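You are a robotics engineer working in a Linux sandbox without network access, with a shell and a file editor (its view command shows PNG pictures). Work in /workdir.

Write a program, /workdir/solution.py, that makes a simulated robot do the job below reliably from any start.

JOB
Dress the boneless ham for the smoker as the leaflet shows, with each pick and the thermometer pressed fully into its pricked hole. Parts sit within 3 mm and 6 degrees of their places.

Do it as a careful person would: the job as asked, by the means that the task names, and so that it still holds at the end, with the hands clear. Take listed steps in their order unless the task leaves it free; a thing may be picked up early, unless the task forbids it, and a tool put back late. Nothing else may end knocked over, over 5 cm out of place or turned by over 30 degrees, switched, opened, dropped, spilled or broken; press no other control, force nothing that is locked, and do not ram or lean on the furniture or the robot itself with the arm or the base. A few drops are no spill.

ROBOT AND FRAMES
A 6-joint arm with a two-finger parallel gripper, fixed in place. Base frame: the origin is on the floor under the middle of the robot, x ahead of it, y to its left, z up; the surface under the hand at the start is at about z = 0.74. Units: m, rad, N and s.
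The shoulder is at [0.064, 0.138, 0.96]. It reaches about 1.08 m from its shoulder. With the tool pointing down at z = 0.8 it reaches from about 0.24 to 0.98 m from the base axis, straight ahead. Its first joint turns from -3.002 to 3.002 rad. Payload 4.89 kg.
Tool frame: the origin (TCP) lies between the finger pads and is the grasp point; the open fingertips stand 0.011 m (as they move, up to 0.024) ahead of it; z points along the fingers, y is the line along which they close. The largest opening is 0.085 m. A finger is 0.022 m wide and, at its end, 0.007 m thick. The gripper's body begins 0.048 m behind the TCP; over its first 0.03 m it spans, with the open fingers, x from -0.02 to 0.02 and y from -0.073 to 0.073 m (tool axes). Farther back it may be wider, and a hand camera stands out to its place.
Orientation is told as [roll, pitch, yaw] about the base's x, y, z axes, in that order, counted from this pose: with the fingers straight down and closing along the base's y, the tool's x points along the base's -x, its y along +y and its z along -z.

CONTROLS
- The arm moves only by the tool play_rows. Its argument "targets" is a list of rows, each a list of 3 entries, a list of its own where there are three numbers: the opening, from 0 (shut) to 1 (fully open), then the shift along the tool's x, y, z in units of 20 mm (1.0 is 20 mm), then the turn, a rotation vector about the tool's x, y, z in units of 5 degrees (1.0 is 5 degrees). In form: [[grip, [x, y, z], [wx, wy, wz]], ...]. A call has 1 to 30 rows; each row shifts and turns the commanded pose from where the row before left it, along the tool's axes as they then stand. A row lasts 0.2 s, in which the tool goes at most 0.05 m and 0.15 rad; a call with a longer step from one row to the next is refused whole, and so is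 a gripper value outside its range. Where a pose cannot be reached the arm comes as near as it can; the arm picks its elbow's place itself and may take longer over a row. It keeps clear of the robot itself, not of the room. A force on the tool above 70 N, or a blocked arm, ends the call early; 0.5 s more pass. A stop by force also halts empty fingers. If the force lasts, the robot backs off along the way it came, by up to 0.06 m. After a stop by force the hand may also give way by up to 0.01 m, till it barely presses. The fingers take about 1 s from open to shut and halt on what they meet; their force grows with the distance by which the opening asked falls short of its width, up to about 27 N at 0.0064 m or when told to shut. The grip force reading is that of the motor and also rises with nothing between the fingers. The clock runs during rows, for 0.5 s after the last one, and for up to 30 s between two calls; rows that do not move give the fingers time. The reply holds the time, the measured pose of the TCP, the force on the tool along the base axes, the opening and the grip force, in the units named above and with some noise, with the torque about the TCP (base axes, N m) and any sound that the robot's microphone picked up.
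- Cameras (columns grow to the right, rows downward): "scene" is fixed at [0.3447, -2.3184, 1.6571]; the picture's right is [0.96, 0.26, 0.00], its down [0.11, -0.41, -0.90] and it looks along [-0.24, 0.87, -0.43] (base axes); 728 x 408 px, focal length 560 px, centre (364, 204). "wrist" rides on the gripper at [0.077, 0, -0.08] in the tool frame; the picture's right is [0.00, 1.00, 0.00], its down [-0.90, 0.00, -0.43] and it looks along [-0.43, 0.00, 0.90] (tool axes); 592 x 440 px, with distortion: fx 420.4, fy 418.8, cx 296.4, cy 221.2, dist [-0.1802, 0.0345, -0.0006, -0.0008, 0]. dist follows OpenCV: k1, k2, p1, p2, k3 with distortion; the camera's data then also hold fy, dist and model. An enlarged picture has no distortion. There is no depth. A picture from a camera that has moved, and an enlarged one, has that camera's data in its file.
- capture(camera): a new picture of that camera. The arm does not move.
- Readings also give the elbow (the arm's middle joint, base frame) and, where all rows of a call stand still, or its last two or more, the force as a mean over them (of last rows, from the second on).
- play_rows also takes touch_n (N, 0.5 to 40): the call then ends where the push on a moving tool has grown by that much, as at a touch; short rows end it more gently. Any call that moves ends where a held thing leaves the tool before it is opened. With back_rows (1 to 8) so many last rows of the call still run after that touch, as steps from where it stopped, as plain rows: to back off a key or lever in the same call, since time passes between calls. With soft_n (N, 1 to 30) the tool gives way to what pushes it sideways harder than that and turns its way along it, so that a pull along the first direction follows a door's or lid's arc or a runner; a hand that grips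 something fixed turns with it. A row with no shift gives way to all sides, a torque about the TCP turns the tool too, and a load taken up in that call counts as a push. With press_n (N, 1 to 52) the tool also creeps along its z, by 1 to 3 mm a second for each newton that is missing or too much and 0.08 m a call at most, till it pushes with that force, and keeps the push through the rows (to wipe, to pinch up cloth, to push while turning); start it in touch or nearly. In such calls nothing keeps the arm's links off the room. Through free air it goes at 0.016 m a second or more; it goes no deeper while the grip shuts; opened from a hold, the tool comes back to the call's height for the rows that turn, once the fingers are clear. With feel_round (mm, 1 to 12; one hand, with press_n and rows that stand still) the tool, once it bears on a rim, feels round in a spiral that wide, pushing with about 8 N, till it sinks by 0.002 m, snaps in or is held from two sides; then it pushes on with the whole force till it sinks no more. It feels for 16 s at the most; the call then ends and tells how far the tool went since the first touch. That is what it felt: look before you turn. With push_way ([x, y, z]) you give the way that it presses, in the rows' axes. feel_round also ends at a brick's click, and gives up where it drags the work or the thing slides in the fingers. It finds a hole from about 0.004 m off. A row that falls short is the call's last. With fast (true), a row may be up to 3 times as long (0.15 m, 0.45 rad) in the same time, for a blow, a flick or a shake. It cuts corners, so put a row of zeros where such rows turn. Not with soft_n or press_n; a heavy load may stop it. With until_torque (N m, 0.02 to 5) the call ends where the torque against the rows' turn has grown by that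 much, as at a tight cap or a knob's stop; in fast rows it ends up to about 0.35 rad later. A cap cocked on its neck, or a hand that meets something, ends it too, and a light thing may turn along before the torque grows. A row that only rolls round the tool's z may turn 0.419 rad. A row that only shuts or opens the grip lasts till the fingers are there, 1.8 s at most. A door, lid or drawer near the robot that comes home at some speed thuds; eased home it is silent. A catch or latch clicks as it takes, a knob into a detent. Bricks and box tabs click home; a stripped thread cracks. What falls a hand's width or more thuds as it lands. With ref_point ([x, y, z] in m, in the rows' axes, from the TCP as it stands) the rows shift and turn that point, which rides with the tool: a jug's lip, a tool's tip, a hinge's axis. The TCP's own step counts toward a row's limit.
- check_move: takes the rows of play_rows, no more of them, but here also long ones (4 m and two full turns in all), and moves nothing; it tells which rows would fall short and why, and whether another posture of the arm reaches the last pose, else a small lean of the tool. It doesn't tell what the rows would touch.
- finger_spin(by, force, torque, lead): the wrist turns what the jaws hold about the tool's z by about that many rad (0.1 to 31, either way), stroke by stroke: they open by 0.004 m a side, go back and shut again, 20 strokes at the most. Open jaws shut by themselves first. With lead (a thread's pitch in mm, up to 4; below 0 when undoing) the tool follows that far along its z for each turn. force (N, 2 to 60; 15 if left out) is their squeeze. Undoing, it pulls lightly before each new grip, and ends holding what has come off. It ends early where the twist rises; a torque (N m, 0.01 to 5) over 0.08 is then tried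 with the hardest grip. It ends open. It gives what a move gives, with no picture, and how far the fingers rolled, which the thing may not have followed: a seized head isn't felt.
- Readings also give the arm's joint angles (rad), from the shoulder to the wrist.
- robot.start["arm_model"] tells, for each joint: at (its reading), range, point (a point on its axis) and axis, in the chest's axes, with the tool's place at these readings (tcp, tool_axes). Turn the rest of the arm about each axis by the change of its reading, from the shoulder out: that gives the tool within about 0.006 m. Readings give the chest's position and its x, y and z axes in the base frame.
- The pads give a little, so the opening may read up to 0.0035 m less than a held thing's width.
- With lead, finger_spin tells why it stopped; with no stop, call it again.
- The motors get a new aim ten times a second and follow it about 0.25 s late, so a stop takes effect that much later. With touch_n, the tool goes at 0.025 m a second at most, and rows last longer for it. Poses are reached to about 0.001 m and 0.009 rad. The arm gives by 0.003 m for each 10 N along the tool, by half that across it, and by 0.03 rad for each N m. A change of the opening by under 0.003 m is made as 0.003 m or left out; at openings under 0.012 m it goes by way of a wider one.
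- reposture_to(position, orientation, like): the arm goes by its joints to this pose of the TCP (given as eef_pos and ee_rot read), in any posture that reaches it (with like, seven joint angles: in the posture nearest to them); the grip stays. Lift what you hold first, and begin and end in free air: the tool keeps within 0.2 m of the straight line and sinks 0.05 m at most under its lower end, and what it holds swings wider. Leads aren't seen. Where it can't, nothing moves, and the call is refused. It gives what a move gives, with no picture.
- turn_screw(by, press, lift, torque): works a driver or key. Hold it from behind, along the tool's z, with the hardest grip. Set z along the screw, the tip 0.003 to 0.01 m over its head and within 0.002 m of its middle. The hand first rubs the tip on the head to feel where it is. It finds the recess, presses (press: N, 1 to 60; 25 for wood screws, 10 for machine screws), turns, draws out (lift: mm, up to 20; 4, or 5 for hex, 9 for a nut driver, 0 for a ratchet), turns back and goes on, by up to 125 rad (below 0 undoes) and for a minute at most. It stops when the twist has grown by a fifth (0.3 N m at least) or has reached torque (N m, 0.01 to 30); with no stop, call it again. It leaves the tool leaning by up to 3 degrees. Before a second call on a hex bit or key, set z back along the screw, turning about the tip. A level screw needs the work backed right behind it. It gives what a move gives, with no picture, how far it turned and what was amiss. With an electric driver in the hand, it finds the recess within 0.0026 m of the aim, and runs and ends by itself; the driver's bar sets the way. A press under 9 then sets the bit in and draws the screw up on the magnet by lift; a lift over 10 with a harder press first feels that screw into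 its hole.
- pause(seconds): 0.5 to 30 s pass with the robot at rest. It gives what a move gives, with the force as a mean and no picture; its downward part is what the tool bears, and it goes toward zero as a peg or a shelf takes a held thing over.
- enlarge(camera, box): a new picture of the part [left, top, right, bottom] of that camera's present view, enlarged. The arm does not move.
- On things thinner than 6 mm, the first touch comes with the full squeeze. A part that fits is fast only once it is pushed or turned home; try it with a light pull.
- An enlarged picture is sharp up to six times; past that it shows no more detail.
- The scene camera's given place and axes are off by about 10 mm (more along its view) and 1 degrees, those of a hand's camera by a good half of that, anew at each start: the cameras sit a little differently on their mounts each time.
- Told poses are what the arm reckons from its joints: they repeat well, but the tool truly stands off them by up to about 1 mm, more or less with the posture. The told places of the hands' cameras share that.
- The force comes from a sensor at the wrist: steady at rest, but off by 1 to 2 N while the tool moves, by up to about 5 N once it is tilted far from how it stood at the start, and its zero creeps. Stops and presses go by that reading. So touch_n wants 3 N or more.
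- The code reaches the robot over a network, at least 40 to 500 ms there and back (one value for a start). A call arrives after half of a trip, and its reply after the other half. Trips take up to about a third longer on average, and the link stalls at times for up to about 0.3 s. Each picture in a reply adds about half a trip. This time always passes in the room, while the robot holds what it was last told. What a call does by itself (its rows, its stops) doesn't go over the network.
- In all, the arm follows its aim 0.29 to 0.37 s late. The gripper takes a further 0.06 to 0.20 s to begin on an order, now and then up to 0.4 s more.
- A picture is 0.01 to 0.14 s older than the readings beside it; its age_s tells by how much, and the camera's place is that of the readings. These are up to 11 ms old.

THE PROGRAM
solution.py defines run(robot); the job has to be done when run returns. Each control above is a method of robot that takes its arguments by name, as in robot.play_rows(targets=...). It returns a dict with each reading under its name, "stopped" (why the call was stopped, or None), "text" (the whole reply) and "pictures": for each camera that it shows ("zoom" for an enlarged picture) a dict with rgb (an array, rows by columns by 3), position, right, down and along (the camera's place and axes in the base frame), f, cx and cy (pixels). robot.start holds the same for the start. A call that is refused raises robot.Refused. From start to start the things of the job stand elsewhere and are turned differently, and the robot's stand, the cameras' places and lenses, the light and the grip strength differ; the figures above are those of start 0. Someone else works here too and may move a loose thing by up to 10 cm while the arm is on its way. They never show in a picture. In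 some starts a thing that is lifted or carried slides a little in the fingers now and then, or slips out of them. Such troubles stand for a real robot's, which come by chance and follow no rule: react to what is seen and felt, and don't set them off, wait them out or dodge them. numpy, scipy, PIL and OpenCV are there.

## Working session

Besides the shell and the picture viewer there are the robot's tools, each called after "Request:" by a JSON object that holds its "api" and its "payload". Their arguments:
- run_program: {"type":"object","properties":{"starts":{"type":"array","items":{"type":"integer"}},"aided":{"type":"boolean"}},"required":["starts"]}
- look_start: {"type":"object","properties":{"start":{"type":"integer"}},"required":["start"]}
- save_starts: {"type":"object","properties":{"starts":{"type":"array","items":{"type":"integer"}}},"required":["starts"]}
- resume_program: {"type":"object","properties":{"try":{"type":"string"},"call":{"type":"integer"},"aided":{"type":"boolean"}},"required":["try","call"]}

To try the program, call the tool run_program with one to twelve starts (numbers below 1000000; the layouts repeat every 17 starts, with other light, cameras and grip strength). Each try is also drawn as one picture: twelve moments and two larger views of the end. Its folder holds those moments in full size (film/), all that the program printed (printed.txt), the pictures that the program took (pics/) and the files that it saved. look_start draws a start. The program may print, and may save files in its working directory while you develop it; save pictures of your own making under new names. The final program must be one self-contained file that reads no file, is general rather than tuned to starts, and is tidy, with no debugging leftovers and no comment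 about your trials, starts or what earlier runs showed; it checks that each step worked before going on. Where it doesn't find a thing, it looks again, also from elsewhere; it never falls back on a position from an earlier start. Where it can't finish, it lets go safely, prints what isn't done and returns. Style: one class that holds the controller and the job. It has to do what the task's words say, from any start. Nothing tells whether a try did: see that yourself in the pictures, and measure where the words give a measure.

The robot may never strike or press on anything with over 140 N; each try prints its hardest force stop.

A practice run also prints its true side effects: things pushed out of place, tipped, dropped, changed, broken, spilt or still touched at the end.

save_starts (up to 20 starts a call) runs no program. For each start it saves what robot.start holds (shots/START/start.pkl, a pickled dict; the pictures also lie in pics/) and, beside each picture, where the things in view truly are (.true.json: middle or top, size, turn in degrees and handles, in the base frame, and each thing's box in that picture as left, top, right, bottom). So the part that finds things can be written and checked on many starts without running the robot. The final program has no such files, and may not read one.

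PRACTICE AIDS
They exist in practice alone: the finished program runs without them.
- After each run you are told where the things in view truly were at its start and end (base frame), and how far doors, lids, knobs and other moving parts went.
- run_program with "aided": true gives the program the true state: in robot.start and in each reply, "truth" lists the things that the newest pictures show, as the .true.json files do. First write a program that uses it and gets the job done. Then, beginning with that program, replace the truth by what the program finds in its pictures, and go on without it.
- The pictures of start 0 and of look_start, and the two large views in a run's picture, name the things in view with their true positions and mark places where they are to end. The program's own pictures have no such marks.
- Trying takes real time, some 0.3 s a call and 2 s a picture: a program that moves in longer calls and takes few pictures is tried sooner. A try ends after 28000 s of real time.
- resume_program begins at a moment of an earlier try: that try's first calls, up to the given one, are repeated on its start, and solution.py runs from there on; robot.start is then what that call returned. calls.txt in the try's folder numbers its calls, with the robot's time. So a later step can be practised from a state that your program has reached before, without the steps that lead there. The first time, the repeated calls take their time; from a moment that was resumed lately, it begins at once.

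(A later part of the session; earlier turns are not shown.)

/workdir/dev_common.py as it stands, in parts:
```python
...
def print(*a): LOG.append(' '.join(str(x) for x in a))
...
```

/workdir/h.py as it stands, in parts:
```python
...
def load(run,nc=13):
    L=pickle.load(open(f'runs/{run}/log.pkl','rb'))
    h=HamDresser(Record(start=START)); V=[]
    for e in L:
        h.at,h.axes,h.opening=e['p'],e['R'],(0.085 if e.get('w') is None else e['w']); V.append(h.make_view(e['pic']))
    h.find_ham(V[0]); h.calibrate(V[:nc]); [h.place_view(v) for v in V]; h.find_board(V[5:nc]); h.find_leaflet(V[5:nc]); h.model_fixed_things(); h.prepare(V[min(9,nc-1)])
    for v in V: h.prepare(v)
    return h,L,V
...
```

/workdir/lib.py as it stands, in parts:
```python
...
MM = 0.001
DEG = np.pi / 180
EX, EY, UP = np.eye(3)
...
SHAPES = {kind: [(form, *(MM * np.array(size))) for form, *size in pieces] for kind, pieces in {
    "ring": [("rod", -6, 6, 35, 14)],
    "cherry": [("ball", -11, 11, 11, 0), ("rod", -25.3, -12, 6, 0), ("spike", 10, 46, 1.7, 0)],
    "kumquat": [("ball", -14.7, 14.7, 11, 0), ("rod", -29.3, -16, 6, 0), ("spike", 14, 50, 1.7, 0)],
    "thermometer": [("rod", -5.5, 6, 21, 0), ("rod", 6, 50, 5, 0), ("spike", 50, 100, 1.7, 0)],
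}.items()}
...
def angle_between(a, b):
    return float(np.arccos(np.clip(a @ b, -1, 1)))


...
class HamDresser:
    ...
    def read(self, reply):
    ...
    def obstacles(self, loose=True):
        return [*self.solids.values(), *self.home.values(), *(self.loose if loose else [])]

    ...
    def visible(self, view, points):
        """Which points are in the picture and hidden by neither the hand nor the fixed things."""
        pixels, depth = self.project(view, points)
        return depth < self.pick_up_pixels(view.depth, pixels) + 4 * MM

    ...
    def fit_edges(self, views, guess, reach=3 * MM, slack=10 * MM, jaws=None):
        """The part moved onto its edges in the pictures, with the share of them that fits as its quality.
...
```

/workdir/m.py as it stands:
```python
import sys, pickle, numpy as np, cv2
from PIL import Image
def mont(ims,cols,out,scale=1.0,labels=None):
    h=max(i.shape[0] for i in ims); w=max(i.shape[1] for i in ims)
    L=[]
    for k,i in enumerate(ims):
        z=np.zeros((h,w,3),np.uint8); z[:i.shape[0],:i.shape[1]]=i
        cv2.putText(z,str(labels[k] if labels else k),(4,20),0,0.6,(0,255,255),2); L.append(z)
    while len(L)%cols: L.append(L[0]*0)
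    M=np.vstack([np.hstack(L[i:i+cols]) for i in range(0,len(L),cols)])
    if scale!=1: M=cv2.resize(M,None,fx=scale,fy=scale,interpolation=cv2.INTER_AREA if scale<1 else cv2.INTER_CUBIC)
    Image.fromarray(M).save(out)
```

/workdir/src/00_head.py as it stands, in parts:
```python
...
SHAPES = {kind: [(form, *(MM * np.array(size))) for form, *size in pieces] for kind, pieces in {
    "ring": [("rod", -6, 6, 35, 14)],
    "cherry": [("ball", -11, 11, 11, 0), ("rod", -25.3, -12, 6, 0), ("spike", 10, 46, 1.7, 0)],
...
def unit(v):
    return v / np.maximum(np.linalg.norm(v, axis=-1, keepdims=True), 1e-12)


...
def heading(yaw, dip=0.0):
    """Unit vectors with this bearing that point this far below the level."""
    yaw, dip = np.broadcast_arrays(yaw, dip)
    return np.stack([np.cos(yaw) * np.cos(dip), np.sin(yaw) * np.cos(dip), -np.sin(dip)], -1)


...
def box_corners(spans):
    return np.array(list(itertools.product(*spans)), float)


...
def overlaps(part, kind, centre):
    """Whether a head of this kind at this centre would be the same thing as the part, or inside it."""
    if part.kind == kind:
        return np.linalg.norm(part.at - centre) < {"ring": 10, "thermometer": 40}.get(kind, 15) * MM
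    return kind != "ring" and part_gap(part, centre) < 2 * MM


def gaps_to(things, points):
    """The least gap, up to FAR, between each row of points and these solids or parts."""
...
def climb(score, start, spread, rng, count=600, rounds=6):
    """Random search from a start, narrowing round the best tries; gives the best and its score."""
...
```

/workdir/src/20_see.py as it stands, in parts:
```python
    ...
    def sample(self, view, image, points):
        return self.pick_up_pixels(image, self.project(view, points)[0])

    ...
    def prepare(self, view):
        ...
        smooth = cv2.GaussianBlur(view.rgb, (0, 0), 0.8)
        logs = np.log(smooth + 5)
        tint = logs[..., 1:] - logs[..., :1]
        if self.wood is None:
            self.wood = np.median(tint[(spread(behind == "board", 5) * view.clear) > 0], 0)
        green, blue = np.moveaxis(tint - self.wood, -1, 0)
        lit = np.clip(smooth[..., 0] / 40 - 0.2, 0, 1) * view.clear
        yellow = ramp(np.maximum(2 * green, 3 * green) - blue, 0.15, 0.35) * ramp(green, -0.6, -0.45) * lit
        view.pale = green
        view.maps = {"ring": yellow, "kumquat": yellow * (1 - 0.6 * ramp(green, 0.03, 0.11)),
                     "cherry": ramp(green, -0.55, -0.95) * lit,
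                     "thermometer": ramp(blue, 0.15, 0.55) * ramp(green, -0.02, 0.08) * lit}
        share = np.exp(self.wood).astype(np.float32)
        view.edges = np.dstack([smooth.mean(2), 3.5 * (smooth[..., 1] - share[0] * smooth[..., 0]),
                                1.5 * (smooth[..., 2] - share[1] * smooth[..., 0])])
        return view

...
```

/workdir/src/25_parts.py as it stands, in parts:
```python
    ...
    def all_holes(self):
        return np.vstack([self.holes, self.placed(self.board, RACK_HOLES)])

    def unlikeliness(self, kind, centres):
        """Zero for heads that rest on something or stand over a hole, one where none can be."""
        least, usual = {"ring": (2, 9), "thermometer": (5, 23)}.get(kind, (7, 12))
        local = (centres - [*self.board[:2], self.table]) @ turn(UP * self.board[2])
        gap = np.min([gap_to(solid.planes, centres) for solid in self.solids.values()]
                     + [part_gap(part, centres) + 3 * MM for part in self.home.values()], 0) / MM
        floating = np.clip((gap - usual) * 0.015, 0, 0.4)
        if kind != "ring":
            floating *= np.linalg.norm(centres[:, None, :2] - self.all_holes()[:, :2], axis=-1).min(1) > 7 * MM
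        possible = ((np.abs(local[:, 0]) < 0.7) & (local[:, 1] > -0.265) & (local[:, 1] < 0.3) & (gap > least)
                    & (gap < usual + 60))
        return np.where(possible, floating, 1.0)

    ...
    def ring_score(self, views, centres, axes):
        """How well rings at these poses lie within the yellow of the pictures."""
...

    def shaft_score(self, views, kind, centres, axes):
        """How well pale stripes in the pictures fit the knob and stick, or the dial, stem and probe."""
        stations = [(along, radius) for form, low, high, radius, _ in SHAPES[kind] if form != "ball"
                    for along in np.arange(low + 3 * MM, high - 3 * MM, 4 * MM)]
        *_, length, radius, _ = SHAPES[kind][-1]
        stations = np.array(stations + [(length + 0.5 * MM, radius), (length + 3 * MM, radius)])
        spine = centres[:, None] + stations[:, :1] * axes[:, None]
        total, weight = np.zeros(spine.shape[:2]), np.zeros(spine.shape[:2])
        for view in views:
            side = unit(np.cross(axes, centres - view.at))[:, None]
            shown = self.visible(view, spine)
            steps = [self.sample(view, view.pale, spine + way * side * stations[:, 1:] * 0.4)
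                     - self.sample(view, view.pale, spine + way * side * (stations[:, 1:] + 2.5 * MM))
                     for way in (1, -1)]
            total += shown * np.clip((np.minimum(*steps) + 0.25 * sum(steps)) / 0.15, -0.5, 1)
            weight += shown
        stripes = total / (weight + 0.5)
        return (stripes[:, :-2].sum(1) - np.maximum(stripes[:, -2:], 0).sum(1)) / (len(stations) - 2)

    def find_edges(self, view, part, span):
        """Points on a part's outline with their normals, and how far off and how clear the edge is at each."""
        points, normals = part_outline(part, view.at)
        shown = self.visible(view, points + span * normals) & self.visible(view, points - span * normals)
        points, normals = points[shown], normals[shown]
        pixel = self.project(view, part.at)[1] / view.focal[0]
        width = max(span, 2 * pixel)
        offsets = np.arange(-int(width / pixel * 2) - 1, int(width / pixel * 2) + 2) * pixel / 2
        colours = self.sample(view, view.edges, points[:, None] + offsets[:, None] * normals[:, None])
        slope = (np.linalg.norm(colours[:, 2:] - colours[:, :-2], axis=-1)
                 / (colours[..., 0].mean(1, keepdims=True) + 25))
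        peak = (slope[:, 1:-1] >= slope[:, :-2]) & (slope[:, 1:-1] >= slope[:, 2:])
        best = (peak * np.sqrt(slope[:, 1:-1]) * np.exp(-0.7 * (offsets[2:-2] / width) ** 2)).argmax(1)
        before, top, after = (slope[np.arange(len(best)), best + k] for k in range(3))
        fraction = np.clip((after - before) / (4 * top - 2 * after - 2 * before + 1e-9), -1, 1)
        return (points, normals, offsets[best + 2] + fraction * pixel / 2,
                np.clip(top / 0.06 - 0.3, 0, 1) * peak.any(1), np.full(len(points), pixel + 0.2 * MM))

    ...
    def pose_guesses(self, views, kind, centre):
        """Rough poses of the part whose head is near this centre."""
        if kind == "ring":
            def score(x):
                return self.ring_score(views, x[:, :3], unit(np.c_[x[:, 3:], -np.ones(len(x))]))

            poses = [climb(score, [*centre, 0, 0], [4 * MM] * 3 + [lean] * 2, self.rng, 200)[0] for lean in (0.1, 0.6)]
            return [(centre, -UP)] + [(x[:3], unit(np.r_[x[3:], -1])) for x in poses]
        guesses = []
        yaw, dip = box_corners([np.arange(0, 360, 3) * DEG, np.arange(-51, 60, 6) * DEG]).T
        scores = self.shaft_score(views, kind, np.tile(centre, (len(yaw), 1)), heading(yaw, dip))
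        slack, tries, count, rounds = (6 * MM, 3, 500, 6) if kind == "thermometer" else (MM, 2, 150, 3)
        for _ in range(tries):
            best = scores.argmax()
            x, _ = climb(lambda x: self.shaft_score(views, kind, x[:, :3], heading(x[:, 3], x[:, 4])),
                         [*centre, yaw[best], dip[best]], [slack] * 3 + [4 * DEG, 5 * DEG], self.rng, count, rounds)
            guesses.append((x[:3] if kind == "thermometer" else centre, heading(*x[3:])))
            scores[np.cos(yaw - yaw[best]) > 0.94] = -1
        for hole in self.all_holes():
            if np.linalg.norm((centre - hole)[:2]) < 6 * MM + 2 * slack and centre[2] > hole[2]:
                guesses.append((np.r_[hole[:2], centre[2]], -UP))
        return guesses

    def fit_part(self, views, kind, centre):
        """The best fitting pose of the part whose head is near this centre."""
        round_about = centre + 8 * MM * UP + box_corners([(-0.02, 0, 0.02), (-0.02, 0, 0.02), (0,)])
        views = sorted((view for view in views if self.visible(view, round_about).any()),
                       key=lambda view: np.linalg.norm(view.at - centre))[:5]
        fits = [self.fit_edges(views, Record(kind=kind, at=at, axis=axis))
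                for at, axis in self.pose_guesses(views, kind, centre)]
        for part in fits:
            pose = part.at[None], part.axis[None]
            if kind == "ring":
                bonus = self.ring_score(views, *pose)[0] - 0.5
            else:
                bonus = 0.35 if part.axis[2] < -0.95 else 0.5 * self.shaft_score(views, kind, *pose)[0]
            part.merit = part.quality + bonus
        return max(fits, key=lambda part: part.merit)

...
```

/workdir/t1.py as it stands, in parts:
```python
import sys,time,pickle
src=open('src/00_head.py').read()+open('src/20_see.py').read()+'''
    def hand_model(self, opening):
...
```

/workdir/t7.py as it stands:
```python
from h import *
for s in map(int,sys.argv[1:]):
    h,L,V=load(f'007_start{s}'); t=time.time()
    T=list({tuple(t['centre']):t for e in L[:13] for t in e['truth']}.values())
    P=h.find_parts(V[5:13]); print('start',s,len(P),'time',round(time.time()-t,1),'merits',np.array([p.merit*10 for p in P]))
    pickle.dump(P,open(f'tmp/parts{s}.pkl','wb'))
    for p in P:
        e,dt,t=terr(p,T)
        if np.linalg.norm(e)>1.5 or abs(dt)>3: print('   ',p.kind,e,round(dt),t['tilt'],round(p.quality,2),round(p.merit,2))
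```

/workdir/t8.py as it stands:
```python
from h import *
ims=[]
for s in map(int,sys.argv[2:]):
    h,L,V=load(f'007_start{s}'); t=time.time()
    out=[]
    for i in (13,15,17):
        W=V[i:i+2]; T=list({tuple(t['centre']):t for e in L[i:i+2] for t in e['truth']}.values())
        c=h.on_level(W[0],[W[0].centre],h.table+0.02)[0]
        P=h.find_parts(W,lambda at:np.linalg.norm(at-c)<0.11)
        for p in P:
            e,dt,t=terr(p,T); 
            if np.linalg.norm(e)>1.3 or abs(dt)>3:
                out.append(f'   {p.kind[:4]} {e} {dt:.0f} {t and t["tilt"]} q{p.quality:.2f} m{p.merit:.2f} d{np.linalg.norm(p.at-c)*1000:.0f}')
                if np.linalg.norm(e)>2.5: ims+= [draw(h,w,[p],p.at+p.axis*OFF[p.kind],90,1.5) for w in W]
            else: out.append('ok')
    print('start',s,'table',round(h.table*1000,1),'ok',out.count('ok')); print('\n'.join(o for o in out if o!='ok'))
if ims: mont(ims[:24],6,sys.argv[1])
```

View /workdir/tmp/a.png

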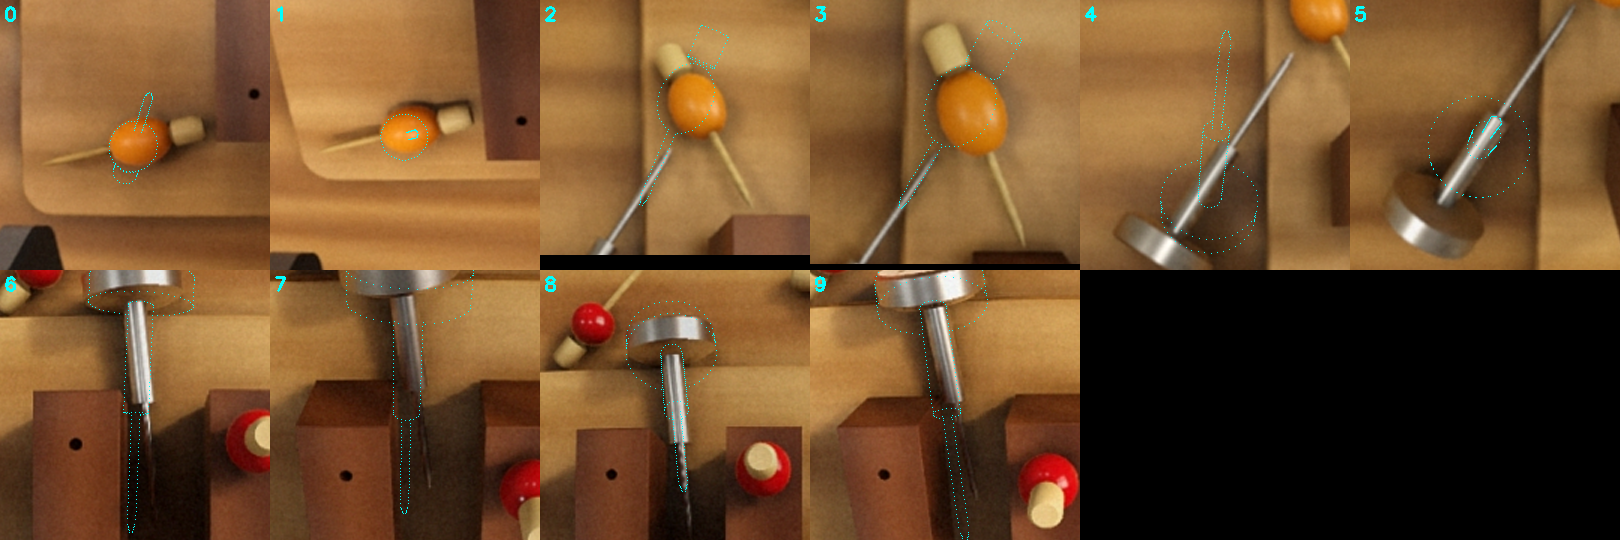

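View /workdir/tmp/b.png

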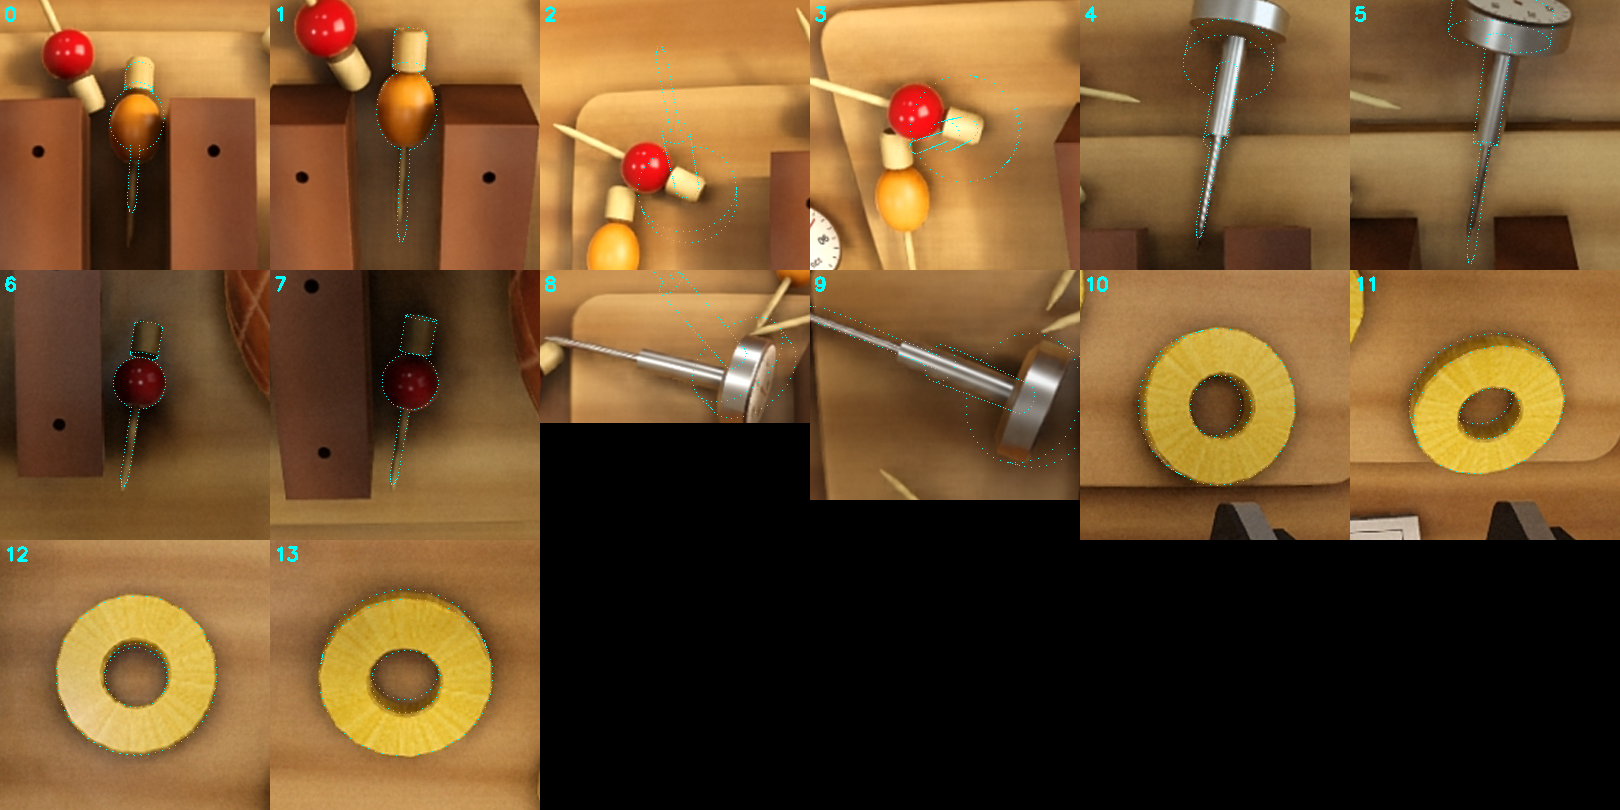

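```bash
cd /workdir; cat > t9.py <<'EOF'
from h import *
import lib
D=[]
for s in [1,2,4,5,8,9,10,11,13,14]:
    h,L,V=load(f'007_start{s}')
    t=[t for t in L[17]['truth'] if 'ring' in t['name'] and t['tilt']==0]
    for tt in t:
        W=[v for v in V[17:19] if h.visible(v,np.array([tt['centre']]))[0]]
        if len(W)==2: D.append((h,W,np.array(tt['centre'])))
print(len(D))
for r,b,hh in [(35,14,6),(34.5,14,6),(34.5,13.6,6),(34.5,14.4,6),(34.2,14,6),(34.5,14,5.5),(34,14,6)]:
    SHAPES['ring'][0]=('rod',-hh*MM,hh*MM,r*MM,b*MM); E=[];Q=[]
    for h,W,c in D:
        p=h.fit_edges(W,Record(kind='ring',at=c,axis=-UP),reach=2*MM); E.append(np.r_[(p.at-c)*1000,angle_between(p.axis,-UP)/DEG]); Q.append(p.quality)
    print(r,b,hh,np.mean(E,0),np.std(E,0),round(np.mean(Q),3))
EOF
export OMP_NUM_THREADS=1; python t9.py
```

```text
13
35 14 6 [-0.1  0.  -1.4  2. ] [0.4 0.9 0.8 1.1] 0.657
34.5 14 6 [-0.  -0.3 -0.5  1.8] [0.4 1.  0.8 0.5] 0.739
34.5 13.6 6 [ 0.  -0.3 -0.5  1.5] [0.4 1.  0.8 0.4] 0.68
34.5 14.4 6 [-0.  -0.3 -0.6  1.4] [0.4 1.  0.8 0.5] 0.799
34.2 14 6 [-0.  -0.4  0.1  2.3] [0.4 1.  0.9 0.8] 0.711
34.5 14 5.5 [-0.  -0.3  0.   1.8] [0.4 1.  0.8 0.4] 0.762
34 14 6 [-0.1 -0.5  0.6  2.9] [0.5 1.  0.9 1.2] 0.672
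```

```bash
cd /workdir; python - <<'EOF'
s=open('src/00_head.py').read()
s=s.replace('"ring": [("rod", -6, 6, 35, 14)]','"ring": [("rod", -5.8, 5.8, 34.5, 14.5)]')
open('src/00_head.py','w').write(s)
s=open('src/25_parts.py').read()
a=s.index("    def shaft_score"); b=s.index("    def find_edges")
s=s[:a]+'''    def shaft_score(self, views, kind, centres, axes):
        """How well stripes in the pictures fit the knob and stick, or the dial, stem and probe."""
        stations = [(along, radius) for form, low, high, radius, _ in SHAPES[kind] if form != "ball"
                    for along in np.arange(low + 3 * MM, high - 3 * MM, 4 * MM)]
        *_, length, radius, _ = SHAPES[kind][-1]
        stations = np.array(stations + [(length + 0.5 * MM, radius), (length + 3 * MM, radius)])
        spine = centres[:, None] + stations[:, :1] * axes[:, None]
        total, weight = np.zeros(spine.shape[:2]), np.zeros(spine.shape[:2])
        for view in views:
            side = unit(np.cross(axes, centres - view.at))[:, None]
            shown = self.visible(view, spine)
            one, two = (self.sample(view, view.stripes, spine + way * side * stations[:, 1:] * 0.4)
                        - self.sample(view, view.stripes, spine + way * side * (stations[:, 1:] + 2.5 * MM))
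                        for way in (1, -1))
            stripe = np.minimum(one, two) + 0.25 * (one + two)
            total += shown * np.clip(stripe.max(-1) + 0.5 * stripe[..., 0], -0.5, 1)
            weight += shown
        stripes = total / (weight + 0.5)
        return (stripes[:, :-2].sum(1) - np.maximum(stripes[:, -2:], 0).sum(1)) / (len(stations) - 2)

    def unrest(self, kind, centres, axes):
        """Zero for picks or thermometers that lie on two supports; it grows as they float or sink in."""
        gaps = []
        for form, low, high, radius, _ in SHAPES[kind]:
            whole = form == "ball" or radius > 20 * MM
            along = np.zeros(1) if whole else np.linspace(low + 2 * MM, high - MM, 5)
            spine = centres[:, None] + along[:, None] * axes[:, None]
            gaps.append(gaps_to(self.obstacles(loose=False), spine) - radius)
        first, second, _ = np.sort(gaps, 0)
        return np.clip((np.maximum(-first, second) / MM - 3) * 0.04, 0, 0.6)

'''+s[b:]
a=s.index("        guesses = []\n        yaw, dip"); b=s.index("        for hole in self.all_holes():")
s=s[:a]+'''
        def score(x):
            axes = heading(x[:, 3], x[:, 4])
            return self.shaft_score(views, kind, x[:, :3], axes) - self.unrest(kind, x[:, :3], axes)

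        slack, tries, count, rounds = (5 * MM, 4, 300, 6) if kind == "thermometer" else (MM, 2, 150, 3)
        yaw, dip, back = box_corners([np.arange(0, 360, 3) * DEG, np.arange(-33, 40, 6) * DEG,
                                      (0, 0.015, 0.03) if kind == "thermometer" else (0,)]).T
        poses = np.c_[centre - back[:, None] * heading(yaw, dip), yaw, dip]
        scores = score(poses)
        guesses = []
        for _ in range(tries):
            best = scores.argmax()
            x, _ = climb(score, poses[best], [slack] * 3 + [4 * DEG, 5 * DEG], self.rng, count, rounds)
            guesses.append((x[:3] if kind == "thermometer" else centre, heading(*x[3:])))
            scores[(np.cos(yaw - yaw[best]) > 0.94) & (back == back[best])] = -1
'''+s[b:]
s=s.replace('''            def score(x):
                return self.ring_score(views, x[:, :3], unit(np.c_[x[:, 3:], -np.ones(len(x))]))

            poses = [climb(score, [*centre, 0, 0], [4 * MM] * 3 + [lean] * 2, self.rng, 200)[0] for lean in (0.1, 0.6)]
''','''            poses = [climb(lambda x: self.ring_score(views, x[:, :3], unit(np.c_[x[:, 3:], -np.ones(len(x))])),
                           [*centre, 0, 0], [4 * MM] * 3 + [lean] * 2, self.rng, 200)[0] for lean in (0.1, 0.6)]
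''')
s=s.replace('''        fits = [self.fit_edges(views, Record(kind=kind, at=at, axis=axis))
                for at, axis in self.pose_guesses(views, kind, centre)]
''','''        guesses = [Record(kind=kind, at=at, axis=axis) for at, axis in self.pose_guesses(views, kind, centre)]
        fits = [self.fit_edges(views, guess) for guess in guesses + self.loose if overlaps(guess, kind, centre)
                and guess.kind == kind]
''').replace('''guesses + self.loose if overlaps(guess, kind, centre)
                and guess.kind == kind]
''','''guesses + known]
''').replace('''        guesses = [Record(kind=kind, at=at, axis=axis)''','''        known = [part for part in self.loose if part.kind == kind and overlaps(part, kind, centre)]
        guesses = [Record(kind=kind, at=at, axis=axis)''')
s=s.replace('''            else:
                bonus = 0.35 if part.axis[2] < -0.95 else 0.5 * self.shaft_score(views, kind, *pose)[0]
''','''            elif self.hole_under(part) is not None:
                bonus = 0.35
            else:
                bonus = 0.5 * self.shaft_score(views, kind, *pose)[0] - self.unrest(kind, *pose)[0]
''')
s=s.replace('''    def unlikeliness(''','''    def hole_under(self, part):
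        """The number of the hole that a pick or the thermometer stands in, if it does."""
        apart = np.linalg.norm((self.all_holes() - part.at)[:, :2], axis=1)
        return int(apart.argmin()) if apart.min() < 6 * MM and part.axis[2] < -0.9 else None

    def unlikeliness(''')
open('src/25_parts.py','w').write(s)
s=open('src/20_see.py').read()
s=s.replace("        view.pale = green\n","        view.stripes = np.dstack([green / 0.22, logs[..., 1] / 0.6, blue / 0.6])\n")
open('src/20_see.py','w').write(s)
EOF
sed -i 's/>1.3 or abs(dt)>3/>2.5 or abs(dt)>6/' t8.py; sed -i 's/>1.5 or abs(dt)>3/>3.5 or abs(dt)>6/' t7.py
export OMP_NUM_THREADS=1; (python t8.py tmp/a.png 1 2 4 5 8 > tmp/o1 2>&1 & python t8.py tmp/b.png 9 10 11 13 14 > tmp/o2 2>&1; wait); cat tmp/o1 tmp/o2;  (python t7.py 1 2 4 5 8 > tmp/o1 2>&1 & python t7.py 9 10 11 13 14 > tmp/o2 2>&1; wait); cat tmp/o1 tmp/o2
```

```text
start 1 table 739.9 ok 4

start 2 table 740.0 ok 4
   kumq [ 3.8 -0.  -4.6] 12 92 q0.50 m0.83 d78
   ther [ -1.1  -2.5 -11.3] 9 83 q0.64 m1.32 d30
start 4 table 740.9 ok 4
   kumq [  7.7 -10.5  -3.7] -30 99 q0.26 m0.83 d100
start 5 table 740.7 ok 4
   ther [ 3.2 -0.9 16.8] 12 85 q0.39 m1.04 d84
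   ther [-0.6  0.9  1.6] -7 85 q0.46 m1.04 d120
start 8 table 740.0 ok 4
   kumq [-2.1 -1.5  5.4] 3 99 q0.60 m1.26 d35
start 9 table 740.4 ok 4
   kumq [-3.  -2.6 13.8] 32 92 q0.51 m1.10 d48
start 10 table 740.4 ok 4
   cher [ 1.1  0.  -2.6] -2 101 q0.74 m1.41 d15
start 11 table 740.1 ok 5

start 13 table 740.7 ok 7
   ther [-0.8  1.1 -2.2] 1 77 q0.57 m1.36 d99
start 14 table 739.4 ok 5
   ring [-0.  -1.5 -2. ] 1 0 q0.86 m1.76 d100
start 1 13 time 6.5 merits [18.  17.8 17.7 17.3 16.  15.9 15.1 12.5 16.4 16.3 15.9 15.1 14.4]
start 2 13 time 6.3 merits [17.7 17.7 17.6 17.4 15.6 15.3 15.2 13.9 17.4 17.1 17.  14.4 13.5]
    thermometer [-2.4 -2.4  2.9] -3 83 0.5 1.35
start 4 13 time 7.3 merits [17.9 17.6 17.5 16.2 15.5 15.  13.6 13.4 16.5 16.4 15.2 15.  14.1]
start 5 13 time 4.7 merits [17.8 17.6 17.6 17.3 16.9 16.  15.9 15.8 17.2 16.1 15.9 12.6 13.8]
    thermometer [0.7 0.1 4.7] -5 85 0.54 1.38
start 8 13 time 4.9 merits [18.  17.7 17.6 17.2 16.5 16.3 15.4 14.1 17.2 16.8 16.4 16.2 13.7]
start 9 13 time 5.9 merits [18.1 17.9 17.2 17.1 16.2 16.1 15.8 15.1 17.2 16.8 16.5 12.8 13.1]
    kumquat [0.1 0.7 2.4] -9 92 0.63 1.28
    thermometer [ 4.2 -1.3 -0.6] 0 78 0.42 1.31
start 10 12 time 8.3 merits [19.  18.  18.  17.5 17.2 16.5 16.  14.2 17.6 17.1 16.8 13.7]
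start 11 13 time 6.0 merits [17.9 17.7 17.6 16.8 16.4 16.2 15.7 15.  17.4 17.2 12.8 10.3 14.2]
    kumquat [6.2 0.4 1.2] 1 92 0.51 1.28
start 13 13 time 6.9 merits [18.8 18.3 18.2 17.8 16.8 16.5 16.2 15.3 16.7 16.4 16.1 12.5 15.5]
start 14 13 time 5.7 merits [18.  18.  17.8 17.7 16.5 16.4 15.5 14.2 17.7 17.5 16.6  9.3 14.4]
    ring [-1.1 -2.4 -2.3] 4 0 0.88 1.78
    kumquat [-1.9 -0.5 -3.3] -9 76 0.61 0.93
```

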